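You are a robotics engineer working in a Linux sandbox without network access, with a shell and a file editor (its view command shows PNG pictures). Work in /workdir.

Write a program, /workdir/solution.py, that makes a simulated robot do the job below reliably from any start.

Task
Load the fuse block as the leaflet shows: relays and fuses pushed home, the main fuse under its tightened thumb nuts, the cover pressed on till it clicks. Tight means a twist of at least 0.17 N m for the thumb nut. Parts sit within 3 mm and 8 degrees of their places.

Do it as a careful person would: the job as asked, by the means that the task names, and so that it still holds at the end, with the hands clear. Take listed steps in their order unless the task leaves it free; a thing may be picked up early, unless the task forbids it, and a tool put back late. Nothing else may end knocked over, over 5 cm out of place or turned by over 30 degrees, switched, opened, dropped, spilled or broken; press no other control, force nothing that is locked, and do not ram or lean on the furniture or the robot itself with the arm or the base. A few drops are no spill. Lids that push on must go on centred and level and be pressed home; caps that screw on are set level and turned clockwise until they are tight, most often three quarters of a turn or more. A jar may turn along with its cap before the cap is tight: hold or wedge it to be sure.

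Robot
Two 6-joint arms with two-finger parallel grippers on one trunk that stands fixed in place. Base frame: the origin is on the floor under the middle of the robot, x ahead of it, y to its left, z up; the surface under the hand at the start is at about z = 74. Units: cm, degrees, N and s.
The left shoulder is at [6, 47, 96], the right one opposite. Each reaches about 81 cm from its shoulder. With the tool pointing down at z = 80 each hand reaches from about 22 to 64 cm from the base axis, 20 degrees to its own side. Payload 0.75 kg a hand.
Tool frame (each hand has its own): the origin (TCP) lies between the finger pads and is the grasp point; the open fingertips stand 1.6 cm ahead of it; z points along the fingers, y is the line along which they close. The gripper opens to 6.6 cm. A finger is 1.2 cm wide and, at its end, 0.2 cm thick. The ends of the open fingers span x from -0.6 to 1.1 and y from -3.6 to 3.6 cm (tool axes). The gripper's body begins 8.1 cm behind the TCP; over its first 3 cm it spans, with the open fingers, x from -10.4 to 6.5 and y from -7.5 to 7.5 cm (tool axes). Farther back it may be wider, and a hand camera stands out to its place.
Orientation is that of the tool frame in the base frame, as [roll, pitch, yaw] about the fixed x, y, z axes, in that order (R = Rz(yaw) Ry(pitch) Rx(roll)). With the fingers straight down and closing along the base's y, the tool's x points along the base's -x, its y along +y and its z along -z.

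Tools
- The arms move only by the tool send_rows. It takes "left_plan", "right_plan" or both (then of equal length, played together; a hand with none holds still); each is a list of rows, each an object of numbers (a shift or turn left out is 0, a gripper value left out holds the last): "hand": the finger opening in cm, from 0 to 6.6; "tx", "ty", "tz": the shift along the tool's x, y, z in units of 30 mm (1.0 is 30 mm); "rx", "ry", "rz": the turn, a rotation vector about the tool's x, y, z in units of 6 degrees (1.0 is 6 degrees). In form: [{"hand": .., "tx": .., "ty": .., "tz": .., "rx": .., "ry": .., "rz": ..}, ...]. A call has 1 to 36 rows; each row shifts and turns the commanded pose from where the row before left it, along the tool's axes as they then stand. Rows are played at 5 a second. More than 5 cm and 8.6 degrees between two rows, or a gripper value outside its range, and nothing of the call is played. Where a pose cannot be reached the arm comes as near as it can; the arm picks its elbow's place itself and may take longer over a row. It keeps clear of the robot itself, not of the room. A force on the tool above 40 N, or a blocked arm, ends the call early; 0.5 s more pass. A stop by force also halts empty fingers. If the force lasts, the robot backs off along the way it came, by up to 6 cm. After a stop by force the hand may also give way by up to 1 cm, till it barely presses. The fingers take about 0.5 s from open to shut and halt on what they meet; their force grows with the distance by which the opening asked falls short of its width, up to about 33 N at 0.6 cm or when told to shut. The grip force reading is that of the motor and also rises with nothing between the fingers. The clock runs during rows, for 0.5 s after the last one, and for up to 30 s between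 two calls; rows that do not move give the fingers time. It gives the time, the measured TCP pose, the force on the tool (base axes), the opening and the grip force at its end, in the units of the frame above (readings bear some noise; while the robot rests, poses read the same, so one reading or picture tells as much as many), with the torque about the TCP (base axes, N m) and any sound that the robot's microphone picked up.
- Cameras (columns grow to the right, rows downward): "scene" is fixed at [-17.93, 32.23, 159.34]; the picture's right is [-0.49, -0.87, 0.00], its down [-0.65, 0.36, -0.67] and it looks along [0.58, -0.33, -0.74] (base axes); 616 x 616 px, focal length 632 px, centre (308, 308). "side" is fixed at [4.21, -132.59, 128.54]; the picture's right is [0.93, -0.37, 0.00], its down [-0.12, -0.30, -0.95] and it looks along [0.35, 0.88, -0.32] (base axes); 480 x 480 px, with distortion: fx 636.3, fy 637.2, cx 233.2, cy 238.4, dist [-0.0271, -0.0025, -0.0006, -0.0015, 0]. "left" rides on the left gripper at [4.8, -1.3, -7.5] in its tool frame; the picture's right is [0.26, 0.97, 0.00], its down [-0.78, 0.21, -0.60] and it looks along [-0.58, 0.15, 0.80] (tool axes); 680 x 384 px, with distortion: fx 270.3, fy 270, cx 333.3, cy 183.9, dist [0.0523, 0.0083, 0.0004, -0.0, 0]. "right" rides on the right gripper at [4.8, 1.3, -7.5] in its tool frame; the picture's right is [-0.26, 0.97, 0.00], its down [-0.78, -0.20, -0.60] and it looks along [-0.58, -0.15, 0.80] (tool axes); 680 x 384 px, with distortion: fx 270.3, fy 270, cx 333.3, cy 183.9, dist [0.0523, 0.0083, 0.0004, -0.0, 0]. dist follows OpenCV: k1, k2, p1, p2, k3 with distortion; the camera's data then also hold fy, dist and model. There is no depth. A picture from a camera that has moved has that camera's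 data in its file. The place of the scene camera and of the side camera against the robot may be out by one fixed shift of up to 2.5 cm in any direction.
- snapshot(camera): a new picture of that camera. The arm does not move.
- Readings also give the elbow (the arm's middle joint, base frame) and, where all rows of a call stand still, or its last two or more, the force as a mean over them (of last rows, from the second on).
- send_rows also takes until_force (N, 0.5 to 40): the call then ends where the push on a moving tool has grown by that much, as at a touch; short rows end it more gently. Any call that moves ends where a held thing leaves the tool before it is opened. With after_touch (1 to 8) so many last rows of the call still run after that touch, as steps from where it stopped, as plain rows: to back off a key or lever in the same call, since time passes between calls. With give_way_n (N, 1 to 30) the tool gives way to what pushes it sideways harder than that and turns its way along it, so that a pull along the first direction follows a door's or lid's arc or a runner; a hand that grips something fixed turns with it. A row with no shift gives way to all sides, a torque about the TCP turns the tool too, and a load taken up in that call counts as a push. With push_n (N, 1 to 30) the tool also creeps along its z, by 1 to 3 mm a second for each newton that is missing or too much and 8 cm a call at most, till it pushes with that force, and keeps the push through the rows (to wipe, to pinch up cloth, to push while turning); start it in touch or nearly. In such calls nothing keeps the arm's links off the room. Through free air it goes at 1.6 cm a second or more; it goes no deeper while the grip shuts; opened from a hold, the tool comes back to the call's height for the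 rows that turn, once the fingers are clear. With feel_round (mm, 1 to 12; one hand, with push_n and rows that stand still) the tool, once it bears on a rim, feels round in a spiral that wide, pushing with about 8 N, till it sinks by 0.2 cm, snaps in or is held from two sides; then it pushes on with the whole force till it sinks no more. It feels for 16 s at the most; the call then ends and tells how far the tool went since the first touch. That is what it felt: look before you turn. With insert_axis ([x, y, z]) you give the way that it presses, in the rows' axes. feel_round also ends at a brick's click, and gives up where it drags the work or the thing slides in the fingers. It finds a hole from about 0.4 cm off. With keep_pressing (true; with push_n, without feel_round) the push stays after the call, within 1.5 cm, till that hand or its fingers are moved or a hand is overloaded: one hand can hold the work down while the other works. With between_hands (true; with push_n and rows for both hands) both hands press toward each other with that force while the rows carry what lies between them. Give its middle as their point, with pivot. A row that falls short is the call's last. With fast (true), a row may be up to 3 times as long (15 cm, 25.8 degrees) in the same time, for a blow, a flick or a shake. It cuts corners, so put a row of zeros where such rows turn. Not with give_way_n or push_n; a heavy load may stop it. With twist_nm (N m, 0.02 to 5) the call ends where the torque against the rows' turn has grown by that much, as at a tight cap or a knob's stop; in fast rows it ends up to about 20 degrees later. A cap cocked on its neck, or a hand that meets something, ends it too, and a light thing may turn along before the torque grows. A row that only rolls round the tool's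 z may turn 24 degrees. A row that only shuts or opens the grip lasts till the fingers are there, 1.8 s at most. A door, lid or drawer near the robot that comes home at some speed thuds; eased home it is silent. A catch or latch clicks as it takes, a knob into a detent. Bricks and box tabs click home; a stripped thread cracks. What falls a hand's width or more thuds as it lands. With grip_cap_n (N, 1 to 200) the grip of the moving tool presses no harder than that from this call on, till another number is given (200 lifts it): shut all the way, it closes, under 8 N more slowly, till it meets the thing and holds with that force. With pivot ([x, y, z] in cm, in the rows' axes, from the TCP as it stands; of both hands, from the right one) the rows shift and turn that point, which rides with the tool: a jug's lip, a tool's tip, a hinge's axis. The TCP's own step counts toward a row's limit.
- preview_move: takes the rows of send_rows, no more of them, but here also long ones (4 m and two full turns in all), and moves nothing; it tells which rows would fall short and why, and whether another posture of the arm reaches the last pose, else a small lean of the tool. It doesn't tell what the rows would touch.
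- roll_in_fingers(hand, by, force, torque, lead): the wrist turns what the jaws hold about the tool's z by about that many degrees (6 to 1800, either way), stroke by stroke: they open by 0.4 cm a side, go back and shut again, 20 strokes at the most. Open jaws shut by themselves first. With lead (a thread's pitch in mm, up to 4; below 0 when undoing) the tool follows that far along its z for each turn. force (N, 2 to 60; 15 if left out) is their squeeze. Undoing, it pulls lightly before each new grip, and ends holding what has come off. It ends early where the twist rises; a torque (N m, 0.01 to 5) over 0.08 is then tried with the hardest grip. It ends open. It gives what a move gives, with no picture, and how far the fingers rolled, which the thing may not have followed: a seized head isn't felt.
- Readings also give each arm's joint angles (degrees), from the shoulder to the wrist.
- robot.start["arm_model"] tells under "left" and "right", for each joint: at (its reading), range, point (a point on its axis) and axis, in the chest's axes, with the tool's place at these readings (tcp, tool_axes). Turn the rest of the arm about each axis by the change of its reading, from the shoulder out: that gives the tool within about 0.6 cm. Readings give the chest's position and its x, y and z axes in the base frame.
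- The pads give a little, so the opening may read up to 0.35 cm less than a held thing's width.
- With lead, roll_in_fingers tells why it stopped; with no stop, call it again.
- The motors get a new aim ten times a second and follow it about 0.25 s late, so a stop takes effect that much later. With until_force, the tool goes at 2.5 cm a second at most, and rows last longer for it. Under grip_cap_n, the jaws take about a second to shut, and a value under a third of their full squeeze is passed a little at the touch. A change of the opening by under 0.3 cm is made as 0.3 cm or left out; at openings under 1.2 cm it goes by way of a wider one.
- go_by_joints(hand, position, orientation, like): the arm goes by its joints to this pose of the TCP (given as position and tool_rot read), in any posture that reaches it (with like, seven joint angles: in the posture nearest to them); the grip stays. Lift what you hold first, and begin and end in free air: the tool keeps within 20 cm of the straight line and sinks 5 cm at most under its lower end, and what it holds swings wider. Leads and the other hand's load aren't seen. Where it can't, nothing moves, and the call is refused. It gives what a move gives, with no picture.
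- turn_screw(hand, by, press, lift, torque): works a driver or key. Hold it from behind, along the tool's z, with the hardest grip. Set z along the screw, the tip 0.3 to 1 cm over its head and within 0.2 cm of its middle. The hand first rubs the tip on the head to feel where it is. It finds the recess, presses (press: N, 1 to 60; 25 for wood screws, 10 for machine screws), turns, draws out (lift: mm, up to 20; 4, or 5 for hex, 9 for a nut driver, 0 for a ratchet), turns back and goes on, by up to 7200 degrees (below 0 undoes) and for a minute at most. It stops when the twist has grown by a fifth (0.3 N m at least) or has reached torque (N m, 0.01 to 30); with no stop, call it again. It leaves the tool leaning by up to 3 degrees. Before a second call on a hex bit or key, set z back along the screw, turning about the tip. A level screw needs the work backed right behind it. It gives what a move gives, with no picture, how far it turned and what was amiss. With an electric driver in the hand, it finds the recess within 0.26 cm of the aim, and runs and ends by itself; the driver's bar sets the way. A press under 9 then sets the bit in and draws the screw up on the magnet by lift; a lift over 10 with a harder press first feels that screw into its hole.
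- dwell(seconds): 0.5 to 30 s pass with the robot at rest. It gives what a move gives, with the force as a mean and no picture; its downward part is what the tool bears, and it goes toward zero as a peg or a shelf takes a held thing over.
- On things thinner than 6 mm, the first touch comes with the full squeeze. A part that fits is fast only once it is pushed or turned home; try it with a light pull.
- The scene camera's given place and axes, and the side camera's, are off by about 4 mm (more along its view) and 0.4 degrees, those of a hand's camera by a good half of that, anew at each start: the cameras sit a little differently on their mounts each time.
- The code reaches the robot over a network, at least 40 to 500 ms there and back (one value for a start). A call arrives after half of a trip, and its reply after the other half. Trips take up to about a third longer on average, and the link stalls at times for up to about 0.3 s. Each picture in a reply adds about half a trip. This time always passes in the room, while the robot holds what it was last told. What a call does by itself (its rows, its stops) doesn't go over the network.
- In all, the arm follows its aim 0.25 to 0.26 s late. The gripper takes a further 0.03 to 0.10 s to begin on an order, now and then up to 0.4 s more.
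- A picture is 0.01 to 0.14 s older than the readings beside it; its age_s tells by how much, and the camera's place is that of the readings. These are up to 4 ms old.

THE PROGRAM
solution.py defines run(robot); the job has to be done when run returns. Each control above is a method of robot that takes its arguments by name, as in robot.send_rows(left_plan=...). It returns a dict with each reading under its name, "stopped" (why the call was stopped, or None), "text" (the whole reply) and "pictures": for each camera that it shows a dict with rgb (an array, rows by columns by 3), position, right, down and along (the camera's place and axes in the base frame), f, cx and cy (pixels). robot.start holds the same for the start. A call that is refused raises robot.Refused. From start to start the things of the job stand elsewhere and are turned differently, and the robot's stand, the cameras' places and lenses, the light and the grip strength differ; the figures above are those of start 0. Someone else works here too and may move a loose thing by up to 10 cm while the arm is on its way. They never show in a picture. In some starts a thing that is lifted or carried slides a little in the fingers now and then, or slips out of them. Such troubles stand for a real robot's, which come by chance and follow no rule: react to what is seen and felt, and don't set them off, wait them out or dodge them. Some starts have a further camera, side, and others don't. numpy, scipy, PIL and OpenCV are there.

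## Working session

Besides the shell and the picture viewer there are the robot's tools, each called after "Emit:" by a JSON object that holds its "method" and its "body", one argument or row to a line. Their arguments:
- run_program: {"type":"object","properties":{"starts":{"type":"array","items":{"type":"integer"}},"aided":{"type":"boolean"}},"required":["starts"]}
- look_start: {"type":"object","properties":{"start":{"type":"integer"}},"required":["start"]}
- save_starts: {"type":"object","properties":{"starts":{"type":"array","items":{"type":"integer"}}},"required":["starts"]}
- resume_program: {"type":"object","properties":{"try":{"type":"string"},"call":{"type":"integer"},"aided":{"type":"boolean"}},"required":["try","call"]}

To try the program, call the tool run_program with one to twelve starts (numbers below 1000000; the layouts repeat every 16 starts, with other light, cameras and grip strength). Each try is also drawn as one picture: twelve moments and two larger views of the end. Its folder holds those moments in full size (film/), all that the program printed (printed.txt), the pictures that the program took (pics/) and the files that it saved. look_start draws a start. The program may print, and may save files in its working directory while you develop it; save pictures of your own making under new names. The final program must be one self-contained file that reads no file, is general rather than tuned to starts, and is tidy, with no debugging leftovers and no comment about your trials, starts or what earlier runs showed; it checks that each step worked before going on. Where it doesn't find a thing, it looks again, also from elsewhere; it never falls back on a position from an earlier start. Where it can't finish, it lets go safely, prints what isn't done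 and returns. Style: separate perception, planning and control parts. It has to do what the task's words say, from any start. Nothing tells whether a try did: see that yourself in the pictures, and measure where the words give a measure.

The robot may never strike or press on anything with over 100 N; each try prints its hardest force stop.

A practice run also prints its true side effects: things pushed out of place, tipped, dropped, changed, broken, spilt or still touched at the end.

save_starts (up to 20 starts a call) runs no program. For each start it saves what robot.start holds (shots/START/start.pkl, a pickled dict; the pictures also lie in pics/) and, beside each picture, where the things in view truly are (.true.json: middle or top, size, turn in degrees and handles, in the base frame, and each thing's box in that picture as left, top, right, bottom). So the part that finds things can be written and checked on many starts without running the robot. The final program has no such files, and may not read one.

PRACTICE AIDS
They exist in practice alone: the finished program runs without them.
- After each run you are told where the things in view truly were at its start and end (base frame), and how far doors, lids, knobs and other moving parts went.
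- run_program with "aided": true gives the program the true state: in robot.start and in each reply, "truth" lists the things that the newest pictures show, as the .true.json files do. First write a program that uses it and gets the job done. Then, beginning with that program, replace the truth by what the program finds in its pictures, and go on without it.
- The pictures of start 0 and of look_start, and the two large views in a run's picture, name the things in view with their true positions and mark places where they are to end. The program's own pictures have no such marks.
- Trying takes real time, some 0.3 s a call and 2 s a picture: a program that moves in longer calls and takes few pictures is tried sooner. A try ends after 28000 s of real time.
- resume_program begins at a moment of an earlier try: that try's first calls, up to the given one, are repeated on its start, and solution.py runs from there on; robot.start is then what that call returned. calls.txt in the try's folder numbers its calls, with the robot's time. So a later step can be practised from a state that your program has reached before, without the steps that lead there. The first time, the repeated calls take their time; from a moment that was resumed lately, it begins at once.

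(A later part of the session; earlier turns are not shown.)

```bash
cd /workdir && sed -n 520,1050p solution.py
```

```text
def thumb_nut():
    head, bore = np.vstack([ring(1.12, 0.0), ring(1.22, -0.12, -1.48)]), ring(0.408, 0.0)
    passes = closing_in(Outline(RED, head), Outline(-RED, bore))
    return Kind("thumb nut", 2.35, 1.05, 2.1, 0, passes, passes, ((head, (220, 60, 55)), (bore, (50, 20, 20))))


def clear_cover():
    """The cover is known by its handle and by the grey seal near its lower edge."""
    handle, seal = cuboid(0.71, 2.8, 0.0, -1.6), Hoop(PALE, cuboid(8.1, 11.2, -5.6))
    passes = closing_in(Outline(PALE, handle), Outline(BRIGHT, cuboid(0.68, 2.78, 0.0)), seal)
    return Kind("cover", 1.4, 1.35, 6.4, 180, passes, closing_in(seal), ((handle, (215, 215, 215)),))


WHITE = plug_in("white relay", LARGE, (235, 235, 235), ("12V", "70A"), 0.0)
BLACK = plug_in("black relay", LARGE, (55, 55, 58), ("12V", "40A"), 1.0)
BLUE = plug_in("blue relay", SMALL, (50, 100, 215), ("12V 20A",), 1.0)
BROWN = plug_in("brown relay", SMALL, (130, 80, 55), ("12V 30A",), 1.0)
AMPS = {amps: plug_in(f"{amps} A fuse", BLADE, colour, (str(amps),), ink) for amps, colour, ink in (
    (20, (220, 205, 70), 0.0), (30, (60, 160, 80), 1.0), (40, (230, 145, 55), 0.0),
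    (50, (205, 50, 50), 1.0), (60, (50, 95, 205), 1.0))}
MAIN_FUSE, NUT, COVER = main_fuse(), thumb_nut(), clear_cover()
BOX_HALF = (8.5, 11.5)  # of the block and of its cover
TIGHT = 0.28            # N m on a thumb nut: the 0.17 that is asked for, and what the reading may be out by


@dataclass(frozen=True)
class Place:
    """Where on the tray or the block a piece belongs, by its top when it is home."""

    name: str
    kind: Kind
    x: float
    y: float
    z: float
    lip: float      # how much higher it stands if it misses the way in
    entered: float  # how much higher it stands at most once it has found it
    yaw: float = 0.0

    @property
    def top(self):
        return level(self.x, self.y, self.yaw, self.z)


def slot(name, kind, x, y):
    return Place(name, kind, x, y, kind.shape.body, kind.shape.blades, kind.shape.blades - 0.25)


HOLES = [slot(kind.name, kind, x, 11.0 - 5.5 * column)
         for x, row in ((5.45, (WHITE, BLACK, BLACK, BLUE, BLUE)),
                        (-0.35, (AMPS[50], AMPS[60], AMPS[60], BROWN, BROWN)),
                        (-5.15, (AMPS[20], AMPS[20], AMPS[30], AMPS[30], AMPS[40])))
         for column, kind in enumerate(row)]
PITCH = 3.4  # from one small socket to the next
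RELAY_SOCKETS = ([slot(f"K{k + 1}", kind, 5.41, 8.31 - 4.61 * k) for k, kind in enumerate((BLACK, WHITE, BLACK))]
                 + [slot(f"K{k + 4}", kind, 1.0, 8.6 - PITCH * k) for k, kind in enumerate((BLUE, BROWN, BROWN, BLUE))])
FUSE_SOCKETS = [slot(f"{amps} A", AMPS[amps], x, 8.6 - PITCH * k)
                for x, row in ((-2.8, (30, 60, 20, 40)), (-6.0, (20, 50, 30, 60))) for k, amps in enumerate(row)]
MAIN_SEAT = Place("MAIN", MAIN_FUSE, -0.17, -7.7, 2.0, 1.1, 0.3, 90.0)
STUDS = [Place(name, NUT, x, -7.71, 2.77, 0.97, 0.81, 150.0) for name, x in (("far stud", 2.37), ("near stud", -2.74))]
LEDGE = Place("block", COVER, -0.19, 0.0, 5.66, 0.8, 0.35)


def block_print(res):
    face = Drawing((7.8, 10.6), res, 0.3)
    for socket in RELAY_SOCKETS + FUSE_SOCKETS:
        x, y, (half_x, half_y) = socket.x, socket.y, socket.kind.shape.outline
        face.box(x, y, half_x + 0.022, half_y + 0.022, 1.0)
        face.box(x, y, half_x - 0.022, half_y - 0.022, 0.3)
        for dx, dy, slot_x, slot_y in socket.kind.shape.slots:
            face.box(x + dx, y + dy, slot_x + 0.035, slot_y + 0.035, 1.0)
            face.box(x + dx, y + dy, slot_x - 0.04, slot_y - 0.04, 0.0)
            face.marks.append((x + dx, y + dy, slot_x + 0.2, slot_y + 0.2))
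        face.marks += face.text(socket.name, x - half_x - 0.553, y + 0.015, 1.02)
    face.marks += face.text("PDU 12 V", 5.813, -7.712, 1.14) + face.text("MAIN 125 A", -5.792, -7.67, 0.92)
    return face


def hole_print(shape):
    face = Drawing((1.8, 1.8), 0.04, 0.9)
    face.box(0.0, 0.0, *shape.hole, 0.0)
    face.marks = [(0.0, 0.0, shape.hole[0] + 0.35, shape.hole[1] + 0.35)]
    return face


def tray_sketch(filled):
    """The tray's colours, with a rim of table round it."""
    face = Drawing((9.5, 15.0), 0.25, TABLE_GREEN)
    face.box(0.42, 0.0, 7.5, 13.25, (210, 210, 210))
    for hole in HOLES:
        shape, colour = hole.kind.shape, hole.kind.blots[0][1]
        half = np.maximum(shape.half, 0.7) if hole in filled else shape.hole
        face.box(hole.x, hole.y, *half, colour if hole in filled else (30, 30, 30))
    return face


def piece_sketch(kind):
    """A piece's colours, with a rim of table round it."""
    face = Drawing(np.abs(kind.blots[0][0][:, :2]).max(0) + 0.8, 0.15, TABLE_GREEN)
    for corners, colour in kind.blots:
        face.blot(corners, colour)
    return face


# ======================================================================================
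# Perception: where things stand
# ======================================================================================


class Belief:
    """A Gaussian estimate of the arms' reading errors and of where the things stand."""

    def __init__(self):
        self.mean, self.cov, self.spans = np.zeros(0), np.zeros((0, 0)), {}

    def __getitem__(self, name):
        return self.mean[self.spans[name]]

    def reset(self, name, value, sigma):
        if name not in self.spans:
            self.spans[name] = len(self.mean) + np.arange(len(value))
            self.mean, self.cov = np.pad(self.mean, (0, len(value))), np.pad(self.cov, (0, len(value)))
        span = self.spans[name]
        self.mean[span], self.cov[span], self.cov[:, span] = value, 0.0, 0.0
        self.loosen(name, sigma)

    def loosen(self, name, sigma):
        self.cov[self.spans[name], self.spans[name]] += np.square(sigma)

    def fit(self, names, misses):
        """The named values that best explain the misses, how well they do, and a way to adopt them.

        The measure is the number of clues that agree, less a penalty for values far from those expected.
        """
        span = np.concatenate([self.spans[name] for name in names])
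        root = np.linalg.cholesky(self.cov[np.ix_(span, span)])
        step, spread, left = robust_fit(lambda x: misses(self.mean[span] + root @ x), len(span))

        def adopt():
            gain = self.cov[:, span] @ np.linalg.inv(root).T
            self.mean += gain @ step
            self.cov += gain @ (spread - np.eye(len(span))) @ gain.T

        return self.mean[span] + root @ step, (left < 2.5).sum() - 0.25 * max(0.0, step @ step - 9.0), adopt

    def camera(self, shot):
        return nudged(shot.read, self[shot.side]) @ shot.mount


class Thing:
    """Something that stands level at a known height."""

    def __init__(self, belief, name, height):
        self.belief, self.name, self.height, self.known = belief, name, height, False

    @property
    def pose(self):
        return level(*self.belief[self.name], self.height)

    def seen(self, shot):
        """Its expected pose in a picture's camera."""
        return inv(self.belief.camera(shot)) @ self.pose

    def expect(self, pose):
        self.belief.reset(self.name, [*pose[:2, 3], heading(pose)], [1.5, 1.5, 4.0])

    def faces(self, reach):
        """What there is to see: (pose on the thing, face, how far it may be off)."""
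        raise NotImplementedError

    def _fit(self, shot, seen, reaches):
        """Closes in on the faces from a guess; gives the support for the result and a way to adopt it."""
        def seen_with(values):
            return inv(nudged(shot.read, values[:6]) @ shot.mount) @ level(*values[6:], self.height)

        for reach in reaches:
            misses = gather(shot, seen, self.faces(reach), reach)
            if misses is None:
                return -np.inf, None
            values, support, adopt = self.belief.fit((shot.side, self.name), lambda v: misses(seen_with(v)))
            seen = seen_with(values)
        return support, adopt

    def follow(self, shot, guesses, reaches, enough):
        """Adopts the best of some guesses at its pose in the camera, if there is enough support for it."""
        support, adopt = max((self._fit(shot, guess, reaches) for guess in guesses), key=lambda entry: entry[0])
        if support < enough:
            return False
        adopt()
        self.known = True
        return True

    def discover(self, shot, guesses, reaches, enough):
        """The same, regardless of where the thing stood before."""
        def support(pose):
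            self.expect(pose)
            return self._fit(shot, self.seen(shot), reaches)[0]

        if not guesses:
            return False
        self.expect(max([self.belief.camera(shot) @ guess for guess in guesses], key=support))
        return self.follow(shot, [self.seen(shot)], reaches, enough)


class Block(Thing):
    REACHES = (0.5, 0.25, 0.12)

    def __init__(self, belief):
        super().__init__(belief, "block", BLOCK_Z)
        self.print, self.coarse = block_print(0.04), block_print(0.1)
        self.filled = []

    def faces(self, reach):
        return [(np.eye(4), self.print, 0.0)] + [(place.top, place.kind.close_up[0 if reach > 0.2 else -1][0], 0.1)
                                                 for place in self.filled]

    def _candidates(self, shot, pose, reach, swing):
        seen = inv(self.belief.camera(shot)) @ pose
        guesses = [seen @ level(0, 0, yaw, lift) for yaw in range(-swing, swing + 1, 3) for lift in (-0.8, 0.0, 0.8)]
        return [guess for _, guess in self.coarse.search(shot, guesses, reach)[:4]]

    def sight(self, shot):
        """Refines the estimate from a picture in which the block should be about where it was expected."""
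        return self.follow(shot, [self.seen(shot)], (0.4, 0.12), 6) or self.regain(shot)

    def regain(self, shot, enough=10):
        """Finds the block again after a long move. The sockets repeat, so each guess is also tried a socket along."""
        rough = self._candidates(shot, self.pose, 3.0, 6)
        aside = [guess @ shift(y=way * PITCH) for guess in rough[:1] for way in (1, -1)]
        return self.follow(shot, [self.seen(shot)] + rough + aside, self.REACHES, enough)

    def find(self, shot, middle, reach):
        return self.discover(shot, self._candidates(shot, shift(*middle, BLOCK_Z), reach, 21), self.REACHES, 25)


class Tray(Thing):
    def __init__(self, belief):
        super().__init__(belief, "tray", TRAY_Z)
        self.filled = list(HOLES)
        self.holes = {shape: hole_print(shape) for shape in (LARGE, SMALL, BLADE)}

    def faces(self, reach):
        return [(hole.top, hole.kind.passes[0][0], 0.04) if hole in self.filled else
                (shift(hole.x, hole.y), self.holes[hole.kind.shape], 0.03) for hole in HOLES]

    def track(self, shot):
        return self.follow(shot, [self.seen(shot)], (0.4, 0.12), 2)

    def holds(self, shot, hole):
        """Whether a part stands upright in its hole, if perhaps a little askew."""
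        self.track(shot)
        return any(find_piece(shot, hole.kind, self.seen(shot) @ hole.top @ turn("z", askew), (0.3, 0.3, 0.2, 1, 1, 4))
                   is not None for askew in (0, 8, -8))

    def find(self, shot, middle, reach):
        camera = self.belief.camera(shot)
        guesses = [inv(camera) @ level(*middle, yaw, TRAY_Z + 0.8) for yaw in range(-80, 81, 4)]
        rough = [guess @ shift(z=-0.8) for _, guess in tray_sketch(self.filled).search(shot, guesses, reach)[:3]]
        return self.discover(shot, rough, (1.3, 0.5, 0.15), 3 if reach < 5 else 5)


class Loose(Thing):
    """A piece that stands on the table."""

    def __init__(self, belief, kind):
        super().__init__(belief, kind.name, TABLE_Z + kind.height)
        self.kind, self.sketch = kind, piece_sketch(kind)
        self.reaches, self.enough = [reach for _, reach in kind.passes], 0.5 * len(kind.passes[-1][0])

    def faces(self, reach):
        return [(np.eye(4), next(face for face, within in self.kind.passes if within <= reach), 0.0)]

    def track(self, shot):
        return self.follow(shot, [self.seen(shot)], self.reaches, self.enough)

    def find(self, shot, middle, reach):
        """The sketch has no lettering, so a plug-in part is also tried a quarter turn on, and so forth."""
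        camera, half = self.belief.camera(shot), min(self.kind.period, 180) / 2
        guesses = [inv(camera) @ level(*middle, yaw, self.height) for yaw in np.arange(-half, half + 1, 10)]
        rough = [guess for score, guess in self.sketch.search(shot, guesses, reach)[:4] if score > 0.68]
        spins = (0, 90, 180, 270) if self.kind.shape else (0,)
        turned = [guess @ turn("z", spin) for guess in rough for spin in spins]
        return self.discover(shot, turned, self.reaches, self.enough)


# ======================================================================================
# Planning
# ======================================================================================

SIGN = {"left": 1, "right": -1}
PLUG_LEANS = (30.0, 33.0, 36.0, 39.0, 42.0)  # the more the tool leans toward its arm, the farther it reaches


def parked(side):
    return shift(28.0, 42.0 * SIGN[side], 102.0) @ down()


def overlook(side, x, y, z):
    """A tool pose whose camera looks straight down."""
    return shift(x, y, z) @ down(90 * SIGN[side], 30)


def bare_table(side):
    """Tool poses at which there is likely nothing but table behind the fingertips."""
    return [shift(x, y * SIGN[side], 85.0) @ down(0, 20) for x, y in ((31, 2), (32, 9), (44, 56), (29, 20))]


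def block_views(side):
    return [overlook(side, x, y * SIGN[side], 92.0) for x, y in ((46, 3), (44, 10), (40, -3))]


def viewpoints(side):
    """Tool poses from which a hand's camera sees its side of the table, strip by strip."""
    return [overlook(side, x, y * SIGN[side], 96.0) for x, y in
            ((44, 32), (44, 47), (36, 18), (52, 38), (33, 40), (44, 60), (50, 22), (32, 4))]


def free_spot(shot, camera):
    """The plainest of some patches of table that both hands reach."""
    def clutter(spot):
        view, shown = shot.from_above(tints(blurred(shot.rgb, 2.0)), inv(camera) @ shift(*spot, TABLE_Z), (22, 22), 0.2)
        return np.ptp(view[shown], axis=0).max() + 1 - shown.mean() if shown.any() else np.inf

    spots = [(32.0, 0.0), (32.0, 5.0), (32.0, -5.0), (32.0, 10.0), (32.0, -10.0)]
    return min(spots, key=lambda spot: max(clutter(spot), 0.2))


def grasp_on(kind, side, lean):
    """The tool's pose in a piece's frame, leaning toward the arm's side, with the pads' middle on its axis."""
    tool = down(90 * SIGN[side], lean)
    middle = carry(tool, (0.215 if kind.period else 0.06, 0.0, 1.6 - kind.depth / 2))
    return shift(0.0, -middle[1], -kind.depth - carry(tool, FINGER[1:3])[:, 2].min()) @ tool


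def hovering(tool, height):
    """A pose above a grasp, drawn back so that the camera keeps the piece in view."""
    steep = np.degrees(np.arcsin(tool[2, 0]))
    return shift(z=height) @ tool @ shift(x=max(0.0, height - 2.5) * max(0.0, 15.0 - steep) / 60.0)


def clearance(tool, gap, boxes):
    """How far, up to 1.5 cm, the open fingers stay from boxes given by the middle of their tops."""
    corners = np.vstack(fingers(gap))
    points = carry(tool, np.vstack([corners, (corners[3:6] + corners[6:9]) / 2, (corners[12:15] + corners[15:]) / 2]))
    gaps = [np.maximum(np.c_[np.abs(local[:, :2]) - BOX_HALF, local[:, 2]], 0.0)
            for local in (carry(inv(box), points) for box in boxes)]
    return min([1.5] + [np.linalg.norm(each, axis=1).min() for each in gaps])


def plan_grasp(arm, kind, top, goal, leans, boxes=()):
    """A turn of the piece's frame that leaves it looking the same, and a grasp that reaches both `top` and `goal`.

    Best is the first lean that leaves the joints room for a push, and a turn that keeps the fingers
    clear of the boxes and rolls the wrist little.
    """
    grasps = [grasp_on(kind, arm.side, lean) for lean in leans]
    for grasp in sorted(grasps, key=lambda each: -min(6.0, arm.margin(goal @ each))):
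        roll = arm.solve(goal @ grasp)[0][5]

        def cost(spin):
            tool = top @ spin @ grasp
            return abs(arm.solve(tool)[0][5] - roll) - 200.0 * clearance(tool, kind.width + 1.6, boxes)

        if arm.margin(goal @ grasp, hovering(goal @ grasp, 6.0)) > 0.5:
            for spin in sorted((turn("z", angle) for angle in range(0, 360, kind.period or 15)), key=cost):
                if arm.margin(top @ spin @ grasp, hovering(top @ spin @ grasp, 9.0)) > 4.0:
                    return spin, grasp
    return None


def room_at(arm, kind, top, seat):
    """The margin of an arm's joints at a plug-in part's seat, with a grasp that it can take on it at `top`."""
    chosen = plan_grasp(arm, kind, top, seat, PLUG_LEANS)
    return -np.inf if chosen is None else arm.margin(seat @ chosen[1])


def search_strokes():
    """Offsets to slide a piece through, round by round: a starting point, then strokes that cross it star-wise."""
    starts = [(0, 0), (0, 0.12), (0, -0.12), (0, 0), (0, 0.25), (0, -0.25), (0.15, 0), (-0.15, 0)]
    for count, start in enumerate(starts):
        angles = np.radians(70.0 * count + 144.0 * np.arange(5))
        yield start + np.vstack([(0.0, 0.0), 0.28 * np.c_[-np.cos(angles), np.sin(angles)]])


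# ======================================================================================
# Control
# ======================================================================================


class Trouble(Exception):
    """A step didn't work out."""


class Dropped(Trouble):
    """A piece has left the fingers."""


class Chain:
    """The kinematics of one arm, as its readings see it."""

    def __init__(self, model, chest):
        self.real = [k for k, axis in enumerate(model["axis"]) if norm(axis) > 0.5]
        self.rest, self.limits = np.array(model["at"])[self.real], np.array(model["range"])[self.real]
        self.points = carry(chest, np.array(model["point"])[self.real])
        self.axes = np.array([chest[:3, :3] @ model["axis"][k] / norm(model["axis"][k]) for k in self.real])
        self.tool = chest @ frame(Rotation.from_matrix(np.transpose(model["tool_axes"])).as_matrix(), model["tcp"])

    def forward(self, joints):
        """The tool's pose, and its step for a degree of each joint."""
        turns = Rotation.from_rotvec(self.axes * (joints - self.rest)[:, None], degrees=True).as_matrix()
        pose, points, axes = np.eye(4), [], []
        for point, axis, rot in zip(self.points, self.axes, turns):
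            points.append(carry(pose, point))
            axes.append(pose[:3, :3] @ axis)
            pose = pose @ frame(rot, point - rot @ point)
        pose = pose @ self.tool
        return pose, np.hstack([np.radians(np.cross(axes, pose[:3, 3] - points)), axes]).T

    def inverse(self, goal, joints):
        """Joint angles for a pose in the posture of the given ones, and how far they fall short of it."""
        weights = np.array([1.0, 1.0, 1.0, 0.3, 0.3, 0.3])
        pose, slope = self.forward(joints)
        joints = np.r_[joints[:5], joints[5] + heading(inv(pose) @ goal) * (slope[3:, 5] @ pose[:3, 2])]
        for _ in range(60):
            pose, slope = self.forward(joints)
            miss, slope = between(pose, goal) * weights, slope * weights[:, None]
            if norm(miss) < 1e-3:
                break
            step = np.linalg.solve(slope.T @ slope + 2e-4 * np.eye(6), slope.T @ miss)
            joints = joints + step * min(1.0, 15.0 / np.abs(step).max())
            joints[:5] = np.clip(joints[:5], *self.limits[:5].T)
        return np.r_[joints[:5], wrap(joints[5])], norm(miss)

    def place(self, joints):
        """The tool's pose with the joints kept just within their limits."""
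        return self.forward(np.clip(joints, *(self.limits + (0.3, -0.3)).T))[0]


class Arm:
    """One arm. Poses are true ones in the room, but for `read` and `aim`, which the robot deals in.

    The joints are soft and stick, so the aim is put ahead of the goal, joint by joint: by the sag,
    by the lead that overcomes friction, and by what a wanted push winds them up.
    """

    SPRING = np.array([3.8, 3.8, 5.0, 1.2, 1.5, 1.2])    # N m per degree
    BAND = np.array([0.12, 0.88, 0.3, 0.12, 0.16, 0.1])  # degrees of lead that set a joint going
    ERROR = np.repeat([0.7, 3.0], 3)                     # how far the true pose may be from the one that is read
    OPEN = 6.6

    def __init__(self, robot, side, belief):
        self.robot, self.side, self.belief = robot, side, belief
        start = robot.start
        chest = frame(np.transpose(start["chest axes"]), start["chest position"])
        self.chain = Chain(start["arm_model"][side], chest)
        self.sag = np.array([0.0, -1.15, -0.6, 0.0, 0.0, 0.0])
        self.load, self.snapped = None, False
        self._note(start)
        self.aim = self.looked_from = self.read
        picture = start["pictures"][side]
        axes = Rotation.from_matrix(np.column_stack([picture["right"], picture["down"], picture["along"]]))
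        self.mount = inv(self.read) @ frame(axes.as_matrix(), picture["position"])
        belief.reset(side, np.zeros(6), self.ERROR)

    @property
    def pose(self):
        return nudged(self.read, self.belief[self.side])

    def _listen(self, reply):
        self.snapped |= "snap" in str(reply.get("heard"))
        return reply

    def _note(self, reply):
        def reading(name):
            return np.array(reply[f"{self.side}_{name}"], float)

        self.reply, self.gap = self._listen(reply), float(reading("finger_gap"))
        self.read = turn("xyz", reading("tool_rot"))
        self.read[:3, 3] = reading("position")
        self.joints, _ = self.chain.inverse(self.read, reading("joint angles")[self.chain.real])

    def solve(self, goal):
        """Joint angles that truly bring the tool to a pose, and how far they fall short."""
        return self.chain.inverse(nudged(goal, -self.belief[self.side]), self.joints)

    def margin(self, *goals):
        """How many degrees every joint stays clear of its limits at these poses; below 0 if one is out of reach."""
        low, high = self.chain.limits.T
        return min(min((joints - low).min(), (high - joints).min()) if short < 0.05 else -short
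                   for joints, short in map(self.solve, goals))

    def jump(self, goal):
        """Goes through free air by the joints, which also tells exactly where the aim lies."""
        angles = Rotation.from_matrix(goal[:3, :3]).as_euler("xyz", degrees=True)
        self._note(self.robot.go_by_joints(hand=self.side, position=goal[:3, 3].tolist(), orientation=angles.tolist(),
                                           like=self.reply[f"{self.side}_joint angles"]))
        self.aim = goal

    def _send(self, legs, still=1, gap=None, **options):
        """Leads the aim along (pose, cm per row) legs."""
        rows, aim = [], self.aim
        for goal, pace in legs:
            step = between(aim, goal)
            count = int(max(1, np.ceil(norm(step[:3]) / pace), np.ceil(norm(step[3:]) / min(8.0, 2.0 + 2.0 * pace))))
            for pose in [nudged(aim, step * k / count) for k in range(1, count + 1)]:
                row = to_step(inv(aim) @ pose) / (3, 3, 3, 6, 6, 6)
                rows.append((dict(zip(("tx", "ty", "tz", "rx", "ry", "rz"), row.tolist())), pose))
                aim = pose
        rows += [({}, aim) for _ in range(still)]
        if gap is not None:
            rows[0][0]["hand"] = float(np.clip(gap, 0.0, self.OPEN))
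        for first in range(0, len(rows), 36):
            batch = rows[first:first + 36]
            self._note(self.robot.send_rows(**{f"{self.side}_plan": [row for row, _ in batch]}, **options))
            self.aim = batch[-1][1]
            if self.reply["stopped"]:
                self.aim, self.sag = self.read, np.zeros(6)
            if self.load and self.gap < self.load.width - 0.5:
                lost, self.load = self.load, None
                raise Dropped(f"the {lost.name} has slipped out of the fingers")
            if self.reply["stopped"]:
                return False
        return True

    def move(self, goal, pace=0.3, push=None, gap=None):
        """One step toward a pose; with `push` the tool bears down on something with that force (N)."""
        before, (want, short) = self.joints, self.solve(goal)
        if short > 0.05:
            raise Trouble(f"the {self.side} hand can't reach so far")
        way = np.clip((want - before) / 0.04, -1.0, 1.0)
        lead = self.sag + self.BAND * way
```

```bash
cd /workdir && sed -n 1050,1564p solution.py
```

```text
        lead = self.sag + self.BAND * way
        if push is not None:
            lead = lead + np.degrees(self.chain.forward(want)[1][2] * -push) / 100 / self.SPRING
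        parts = int(abs(want[5] - before[5]) // 120) + 1  # so that the wrist rolls the way its limits allow
        path = [self.chain.place(before + (want - before) * k / parts + lead) for k in range(parts + 1)]
        far = norm(between(self.pose, goal)[:3]) > pace
        legs = [(path[0], 4.0)] * far + [(pose, pace if far else 4.0) for pose in path[1:]]
        free = self._send(legs, gap=gap)
        if free and push is None:
            moved = self.joints - before
            way = np.where(np.abs(moved) > np.maximum(0.06, 0.4 * self.BAND), np.sign(moved), way)
            self.sag += 0.5 * (want + lead - self.joints - self.BAND * way - self.sag)
        return free

    def within_reach(self, goal):
        """A pose in free air, drawn toward the shoulder if the arm is too short for it."""
        inward = self.chain.points[0, :2] - goal[:2, 3]
        nearer = (shift(*inward / norm(inward) * back) @ goal for back in np.arange(0.0, 3.1, 0.25))
        return next((pose for pose in nearer if self.margin(pose) > 1.0), goal)

    def go(self, goal, pace, gap=None):
        """A move through free air. Near full stretch the joints' friction alone can read as a blow and stop it."""
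        goal = self.within_reach(goal)
        if not any(self.move(goal, pace * share, gap=gap) for share in (1.0, 0.4, 0.3)):
            raise Trouble(f"something stops the {self.side} arm")

    def lift(self, by, pace):
        self.go(shift(z=by) @ self.pose, pace)

    def travel(self, goal, gap=None, height=87.0):
        """Goes up to a height that clears the things on the table, across, and down to a pose."""
        if self.pose[2, 3] < height - 0.5:
            self.lift(height - self.pose[2, 3], 1.5)
        if goal[2, 3] < height - 0.5:
            self.go(shift(z=height - goal[2, 3]) @ goal, 3.0, gap)
        self.go(goal, 3.0 if goal[2, 3] > height - 0.5 else 1.0, gap)

    def settle(self, goal, within, pace=0.3, tries=4):
        """Steps toward a pose till the tool is that near it across."""
        for _ in range(tries):
            self.move(goal, pace)
            if norm(between(self.pose, goal)[:2]) < within:
                return

    def grip(self, gap, **options):
        self._send([], still=4, gap=gap, **options)

    def roll(self, by, still=1):
        """Rolls the wrist alone, clockwise; gives the twist that it then bears (N m)."""
        self._send([(self.aim @ turn("z", by), 4.0)], still=still)
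        return float(self.reply[f"{self.side}_moment"][2])

    def look(self):
        """A picture from the hand's camera; the reading error may have drifted with the posture."""
        step = between(self.looked_from, self.read)
        far, round_by = min(norm(step[:3]), 40.0), min(norm(step[3:]), 60.0)
        self.belief.loosen(self.side, np.repeat([0.01 + 0.015 * far + 0.005 * round_by,
                                                 0.03 + 0.03 * far + 0.015 * round_by], 3))
        self.looked_from = self.read
        picture = self._listen(self.robot.snapshot(camera=self.side))["pictures"][self.side]
        shot = Shot(picture, self.side, self.read, self.mount)
        for finger in fingers(self.gap):
            shot.hide(carry(inv(self.mount), finger))
        return shot


class Hand:
    """An arm at work on the table and the block; `held` is the pose of its piece's top in the tool's frame."""

    def __init__(self, arm, block):
        self.arm, self.block = arm, block
        self.held = self.rest = None
        self.caught = False  # whether the piece is in its place far enough to hold the hand

    @property
    def kind(self):
        return self.arm.load

    @property
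    def top(self):
        return self.arm.pose @ self.held

    def park(self):
        self.arm.travel(parked(self.arm.side), height=90.0)

    # ---- looking

    def calibrate(self):
        """Finds where the camera sits on the hand."""
        arm = self.arm
        found = [(2.0, arm.mount)]
        for view in bare_table(arm.side):
            arm.travel(view, arm.OPEN)
            found.append(find_mount(arm.look(), arm.gap))
            if found[-1][0] > 6.0:
                break
        arm.mount = max(found, key=lambda entry: entry[0])[1]

    def tour(self, views):
        """Takes a picture from one view after another; gives each with the point that it looks down on."""
        for view in views:
            if self.arm.margin(view) > 4.0:
                self.arm.travel(view, None if self.kind else self.arm.OPEN)
                yield self.arm.look(), view[:2, 3] - (0, 5 * SIGN[self.arm.side])

    def survey(self):
        """Finds the block from above, and with it how far the arm's readings are off."""
        block = self.block
        if block.known:
            self.arm.belief.loosen(self.arm.side, self.arm.ERROR)
        if not any(block.known and block.regain(shot, 25) or block.find(shot, middle, 22.0)
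                   for shot, middle in self.tour(block_views(self.arm.side))):
            raise Trouble("the block is nowhere to be seen")

    def locate(self, thing):
        """A thing's pose; if that isn't known, the hand looks for it on its side of the table."""
        if thing.known:
            return thing.pose
        for shot, middle in self.tour(viewpoints(self.arm.side)):
            shot.hide(carry(self.block.seen(shot), cuboid(7.5, 10.5, 0.0, 2.8)))
            if thing.find(shot, middle, 22.0):
                return thing.pose
        raise Trouble(f"the {thing.name} is nowhere to be seen")

    def measure(self, shot, slack=(0.05, 0.1, 0.1, 0.3, 0.3, 1.0)):
        """Measures the piece in the fingers anew."""
        slack = np.multiply(slack, (1, 1, 1, 1, 1, 1 if self.kind.period else 0.01))
        seen = find_piece(shot, self.kind, inv(self.arm.mount) @ self.held, slack)
        if seen is not None:
            self.held = self.arm.mount @ seen

    def reckon(self, place):
        """How the held piece's foot lies to where it belongs."""
        foot = shift(z=-self.kind.height)
        return to_step(inv(self.block.pose @ place.top @ foot) @ self.top @ foot)

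    def offset(self, place):
        """The same after a fresh look. Low on the block, the cover's seal can't be told from the block's edge."""
        shot = self.arm.look()
        self.block.sight(shot)
        if self.kind is not COVER or self.reckon(place)[2] > place.lip:
            self.measure(shot)
        return self.reckon(place)

    def inspect(self, place, height=0.0, play=0.3):
        """How a piece that has been let go, about `height` over its home, lies to that home; None if not seen."""
        shot = self.arm.look()
        self.block.sight(shot)
        home, slack = self.block.seen(shot) @ place.top, (play, play, 0.5, 0.1, 0.1, 3.0 if place.kind.period else 0.01)
        seen = find_piece(shot, place.kind, home @ shift(z=height), np.array(slack))
        return None if seen is None else to_step(inv(home) @ seen)

    # ---- picking up and putting down

    def close_in(self, thing, spot, plan):
        """Brings the open fingers round a piece; gives its pose on the thing and the grasp, or None if it is gone."""
        arm = self.arm
        kind, spin, grasp = plan(thing.pose @ spot)
        arm.travel(hovering(thing.pose @ spot @ spin @ grasp, 9.0), kind.width + 1.6)
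        shot = arm.look()
        if arm.side == "right":
            self.block.regain(shot)
        if not thing.find(shot, thing.pose[:2, 3], 3.0):
            return None
        _, spin, grasp = plan(thing.pose @ spot)
        for height, pace in ((5.0, 0.8), (2.4, 0.5), (0.0, 0.3)):
            arm.settle(hovering(thing.pose @ spot @ spin @ grasp, height), 0.5 if height > 3 else 0.25, pace, tries=2)
            if not thing.track(arm.look()):
                return None
        return spot @ spin, grasp

    def take(self, thing, spot, kind, goal, leans, boxes=()):
        """Picks up the piece at `spot` on a thing, with a grasp that also reaches the goal."""
        arm = self.arm

        def plan(top):
            chosen = plan_grasp(arm, kind, top, goal, leans, [box.pose for box in boxes])
            if chosen is None:
                raise Trouble(f"the {kind.name} is out of reach")
            return kind, *chosen

        for _ in range(4):
            self.locate(thing)
            found = self.close_in(thing, spot, plan)
            if found:
                break
            thing.known = False
        else:
            raise Trouble(f"the {kind.name} isn't where it was seen")
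        spot, grasp = found
        arm.grip(0.0)
        if abs(arm.gap - kind.width) > 0.35:
            arm.grip(max(arm.gap, kind.width) + 1.0)
            raise Trouble(f"the fingers didn't close on the {kind.name}")
        arm.belief.loosen(thing.name, (0.05, 0.05, 0.2))
        thing.track(arm.look())
        off = to_step(grasp @ inv(arm.pose) @ thing.pose @ spot)
        arm.load, self.caught, self.held = kind, False, inv(grasp) @ from_step(off * (0, 1, 1, 1, 0, 0))
        self.rest = self.top
        arm.lift(2.5, 0.4)
        arm.lift(4.0, 1.5)
        self.measure(arm.look(), (0.1, 0.15, 0.15, 0.4, 0.5, 1.5))
        arm.snapped = False

    def tool_for(self, top):
        return top @ inv(self.held)

    def release(self):
        gap, self.arm.load, self.caught = self.kind.width + 1.0, None, False
        self.arm.grip(gap)

    def let_go(self):
        self.release()
        self.arm.lift(2.5, 0.4)
        self.arm.lift(2.5, 1.0)

    def set_down(self, top):
        """Stands the held piece on the table."""
        arm = self.arm
        arm.travel(hovering(self.tool_for(top), 3.0), height=83.5 + max(3.5, self.kind.height))
        arm.settle(self.tool_for(shift(z=0.8) @ top), 0.2)
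        heights = [self.top[2, 3]]
        while len(heights) < 3 or heights[-3] - heights[-1] > 0.1:
            arm.move(self.tool_for(shift(z=heights[-1] - top[2, 3] - 0.3) @ top), 0.1, push=1.0)
            heights.append(self.top[2, 3])
        arm.move(arm.pose, push=0.0)
        loose = Loose(arm.belief, self.kind)
        loose.expect(self.top)
        loose.known = True
        self.let_go()
        return loose

    # ---- fitting

    def over(self, place, height, offset=(0.0, 0.0)):
        """The tool pose that holds the piece at a height over its home."""
        return self.tool_for(self.block.pose @ place.top @ shift(*offset, height))

    def bring(self, place):
        """Carries the held piece to a little above its place."""
        arm = self.arm
        for again in (True, False):
            arm.travel(hovering(self.over(place, 0.0), place.lip + 4.5), height=83.5 + max(3.5, self.kind.height))
            if self.block.regain(arm.look()):
                break
            if again:
                self.survey()
        arm.move(self.over(place, place.lip + 1.8), 0.5)
        self.offset(place)

    def line_up(self, place, offset):
        """Lowers the held piece, looking as it goes, till it is about to touch; tells whether the way was free."""
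        for height, within in ((0.8, 0.3), (0.35, 0.12)):
            self.arm.settle(self.over(place, place.lip + height, offset), within, 0.25, tries=3)
            if self.offset(place)[2] > place.lip + height + 1.0:
                return False
        self.arm.settle(self.over(place, place.lip + 0.2, offset), 0.06, 0.1, tries=3)
        return True

    def rub(self, place, offsets):
        """Bears lightly on the place and slides the piece from one offset to the next; gives where it sank in."""
        lag = np.zeros(2)
        for wanted in offsets:
            self.arm.move(self.over(place, place.entered - 0.2, wanted + lag), 0.1, push=1.0)
            off = self.reckon(place)
            if off[2] < place.entered + 0.1:
                return off[:2]
            lag += 0.4 * (wanted - off[:2])
        return None

    def holds_fast(self):
        """Pulls lightly at the held piece."""
        before = self.arm.pose
        self.arm.move(shift(z=1.0) @ before, 0.3, push=0.0)
        self.caught = self.arm.pose[2, 3] < before[2, 3] + 0.25
        return self.caught

    def enter(self, place):
        """Sets the held piece into its place, unless it is in there already."""
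        if self.caught:
            return
        self.bring(place)
        for offsets in search_strokes():
            if not self.line_up(place, offsets[0]):
                self.survey()
                raise Trouble(f"something is in the way of the {self.kind.name}")
            sunk = self.rub(place, offsets)
            if sunk is not None:
                self.arm.move(self.over(place, place.entered - 0.4, sunk), 0.1, push=3.0)
                self.caught = self.offset(place)[2] < place.entered
            if self.caught or self.holds_fast():
                return
        raise Trouble(f"the {self.kind.name} doesn't go into its place")

    def snap_in(self, place):
        """Sets the held piece into its place, pushes ever harder till it snaps home, and lets go."""
        self.enter(place)
        arm, off, sunk, stopped = self.arm, self.reckon(place), np.inf, False
        for force in (8.0, 14.0, 19.0, 24.0, 28.0, 32.0, 35.0):
            if arm.snapped and (off[2] < 0.45 or sunk < 0.1) or stopped and off[2] < 0.15:
                break
            stopped = not arm.move(self.over(place, min(0.0, off[2] - 0.4), off[:2] / 2), 0.2, push=force)
            before, off = off, self.offset(place)
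            sunk = before[2] - off[2]
        arm.move(arm.pose, push=0.0)
        if not (arm.snapped or self.holds_fast() and off[2] < 0.15):
            raise Trouble(f"the {place.kind.name} doesn't snap home")
        self.let_go()

    # ---- thumb nuts

    def round_nut(self, stud, tips, swing):
        """The tool pose round a stud, with the fingertips so high over the block."""
        return self.block.pose @ shift(stud.x, stud.y, tips + 1.6) @ down(swing) @ shift(x=-0.05)

    def start_thread(self, stud):
        """Stands the held nut on a stud, turns it into the thread, and lets go."""
        arm = self.arm
        try:
            self.enter(stud)
            for _ in range(8):
                arm.roll(20.0)
            arm.move(arm.pose, push=0.0)
            self.release()
            arm.roll(-160.0)
        except Dropped:  # the thread may have kept the nut at a pull
            arm.travel(self.round_nut(stud, 4.6, 60.0), NUT.width + 0.9)
            self.block.regain(arm.look())
            arm.settle(self.round_nut(stud, 4.0, 60.0), 0.15)
        if self.inspect(stud, 0.65) is None:
            raise Trouble(f"the nut isn't on the {stud.name}")

    def stroke(self, stud, tips, swing, step, limit):
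        """Grips the nut and turns it in steps from +swing to -swing, or till the twist passes a limit;
        gives the twists."""
        arm, tool, twists = self.arm, self.round_nut(stud, tips, swing), []
        for _ in range(4):
            if np.abs(between(arm.pose, tool) / (0.15, 0.15, 0.12, 2.0, 2.0, 4.0)).max() > 1.0:
                arm.move(tool)
        arm.grip(0.0)
        while len(twists) * step < 2 * swing and max(twists, default=0.0) < limit and arm.gap > NUT.width - 0.25:
            twists.append(arm.roll(step, still=1 if step > 10 else 3))
        arm.grip(NUT.width + 0.9)
        arm.roll(-step * len(twists))
        return twists

    def run_down(self, stud):
        """Turns a nut down its stud with long strokes, above the fuse's body; gives the twist of the free run."""
        height, idle = 0.6, [0.05]
        for _ in range(30):
            off = self.inspect(stud, height, 0.05)
            height = height - 0.04 if off is None else off[2]
            limit = np.median(idle) + 0.12
            twists = self.stroke(stud, 2.35, 60.0, 15.0 if height < 0.15 else 40.0, limit)
            if max(twists, default=0.0) > limit and height < 0.15 or height < -0.05:
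                return np.median(idle)
            idle += twists
        raise Trouble(f"the nut doesn't run down the {stud.name}")

    def tighten(self, stud, idle):
        """Turns the nut with short strokes and a deeper grip till two of them have met the twist that is wanted;
        gives the last one's twist."""
        met = 0
        for _ in range(20):
            twist = max(self.stroke(stud, 1.75, 20.0, 4.0, idle + TIGHT), default=0.0) - idle
            met += twist > TIGHT
            if met == 2:
                self.arm.lift(4.0, 0.6)
                return twist
        raise Trouble(f"the nut on the {stud.name} doesn't come tight")


# ======================================================================================
# The job
# ======================================================================================


class Job:
    """The steps of the leaflet. A step that has raised Trouble can be begun again."""

    def __init__(self, robot):
        belief = Belief()
        self.block, self.tray, self.cover = Block(belief), Tray(belief), Loose(belief, COVER)
        self.left, self.right = (Hand(Arm(robot, side, belief), self.block) for side in ("left", "right"))
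        self.working = self.right
        self.stray = None  # the plug-in part that has left the tray and isn't in its socket yet

    def steps(self):
        return ([("finding the block", self.get_ready)]
                + [(f"socket {socket.name}", partial(self.plug, socket)) for socket in RELAY_SOCKETS + FUSE_SOCKETS]
                + [("the main fuse", self.lay_main_fuse)]
                + [step for stud in STUDS for step in (
                    (f"the nut on the {stud.name}", partial(self.start_nut, stud)),
                    (f"tightening the nut on the {stud.name}", partial(self.tighten_nut, stud)))]
                + [("the cover", self.close_cover)])

    def use(self, hand):
        """Takes the other hand out of the way."""
        if hand is not self.working:
            self.working.park()
            self.working = hand
        return hand

    def get_ready(self):
        for hand in (self.right, self.left):
            hand.arm.jump(parked(hand.arm.side))
        for hand in (self.right, self.left):
            self.use(hand).calibrate()
            hand.survey()

    def spare_spot(self, kind):
        """A free spot on the table to stand a piece on."""
        arm = self.left.arm
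        arm.travel(overlook("left", 35.0, 5.0, 96.0), arm.OPEN)
        shot = arm.look()
        self.block.regain(shot)
        return shift(*free_spot(shot, arm.belief.camera(shot)), TABLE_Z + kind.height)

    def take_from_tray(self, hole, goal):
        """Lifts a part off the tray. From then on it counts as astray, unless it slips back into its hole."""
        hand = self.left
        try:
            hand.take(self.tray, hole.top, hole.kind, goal, PLUG_LEANS)
        except Dropped:
            hand.arm.grip(hole.kind.width + 1.6)
            if self.tray.holds(hand.arm.look(), hole):
                raise
        self.tray.filled.remove(hole)
        self.stray = Loose(hand.arm.belief, hole.kind)
        if not hand.kind:
            raise Trouble(f"the {hole.kind.name} has fallen beside its hole")

    def fetch_plug_in(self, socket):
        """Gets a socket's part into a hand; by way of the table if the grasp in the tray doesn't reach the socket."""
        kind, seat = socket.kind, self.block.pose @ socket.top
        if self.stray is None:
            hand, hole = self.use(self.left), next(hole for hole in self.tray.filled if hole.kind is kind)
            direct = room_at(hand.arm, kind, hand.locate(self.tray) @ hole.top, seat) > 4.5
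            goal = seat if direct else self.spare_spot(kind)
            self.take_from_tray(hole, goal)
            if direct:
                return hand
            self.stray = hand.set_down(goal)
        top = self.working.locate(self.stray)
        hand = self.use(max(self.left, self.right, key=lambda each: room_at(each.arm, kind, top, seat)))
        hand.take(self.stray, np.eye(4), kind, seat, PLUG_LEANS)
        return hand

    def plug(self, socket):
        hand = self.working if self.working.kind else self.fetch_plug_in(socket)
        hand.snap_in(socket)
        self.block.filled.append(socket)
        self.stray = None

    def fetch(self, loose, place, leans):
        """Gets a piece from the table into the right hand, with the fingers clear of the block and the cover."""
        hand = self.use(self.right)
        if not hand.kind:
            hand.locate(self.cover)
            boxes = () if loose is self.cover else (self.block, self.cover)
            hand.take(loose, np.eye(4), loose.kind, self.block.pose @ place.top, leans, boxes)
        return hand

    def lay_main_fuse(self):
        hand = self.fetch(Loose(self.block.belief, MAIN_FUSE), MAIN_SEAT, (0.0, -10.0, -20.0, 10.0, 20.0))
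        hand.enter(MAIN_SEAT)
        hand.arm.move(hand.arm.pose, push=0.0)
        hand.let_go()
        if hand.inspect(MAIN_SEAT, play=0.1) is None:
            raise Trouble("the main fuse isn't on its studs")
        self.block.filled.append(MAIN_SEAT)

    def start_nut(self, stud):
        self.fetch(Loose(self.block.belief, NUT), stud, (0.0,)).start_thread(stud)

    def tighten_nut(self, stud):
        twist = self.right.tighten(stud, self.right.run_down(stud))
        print(f"The nut on the {stud.name} is tightened to {twist:.2f} N m.")

    def close_cover(self):
        self.fetch(self.cover, LEDGE, (20.0, 30.0, 10.0, 40.0)).snap_in(LEDGE)

    def attempt(self, step, tries=3):
        for left in reversed(range(tries)):
            try:
                return step()
            except Trouble as trouble:
                if not left:
                    raise
                print(f"Trying again: {trouble}.")

    def stand_back(self):
        """Puts down what is still held and takes the hands away."""
        hand = self.working
        if hand.kind and hand.caught:
            hand.let_go()
        elif hand.kind:
            hand.set_down(level(*hand.rest[:2, 3], heading(hand.rest), TABLE_Z + hand.kind.height))
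        hand.park()


def run(robot):
    job = Job(robot)
    steps = job.steps()
    try:
        while steps:
            job.attempt(steps[0][1])
            steps.pop(0)
        print("The fuse block is loaded and closed.")
    except (Trouble, robot.Refused) as trouble:
        print(f"Stopped: {trouble}. Not done: {'; '.join(name for name, _ in steps)}.")
    try:
        job.stand_back()
    except (Trouble, robot.Refused) as trouble:
        print(f"The hands couldn't be taken clear: {trouble}.")
```

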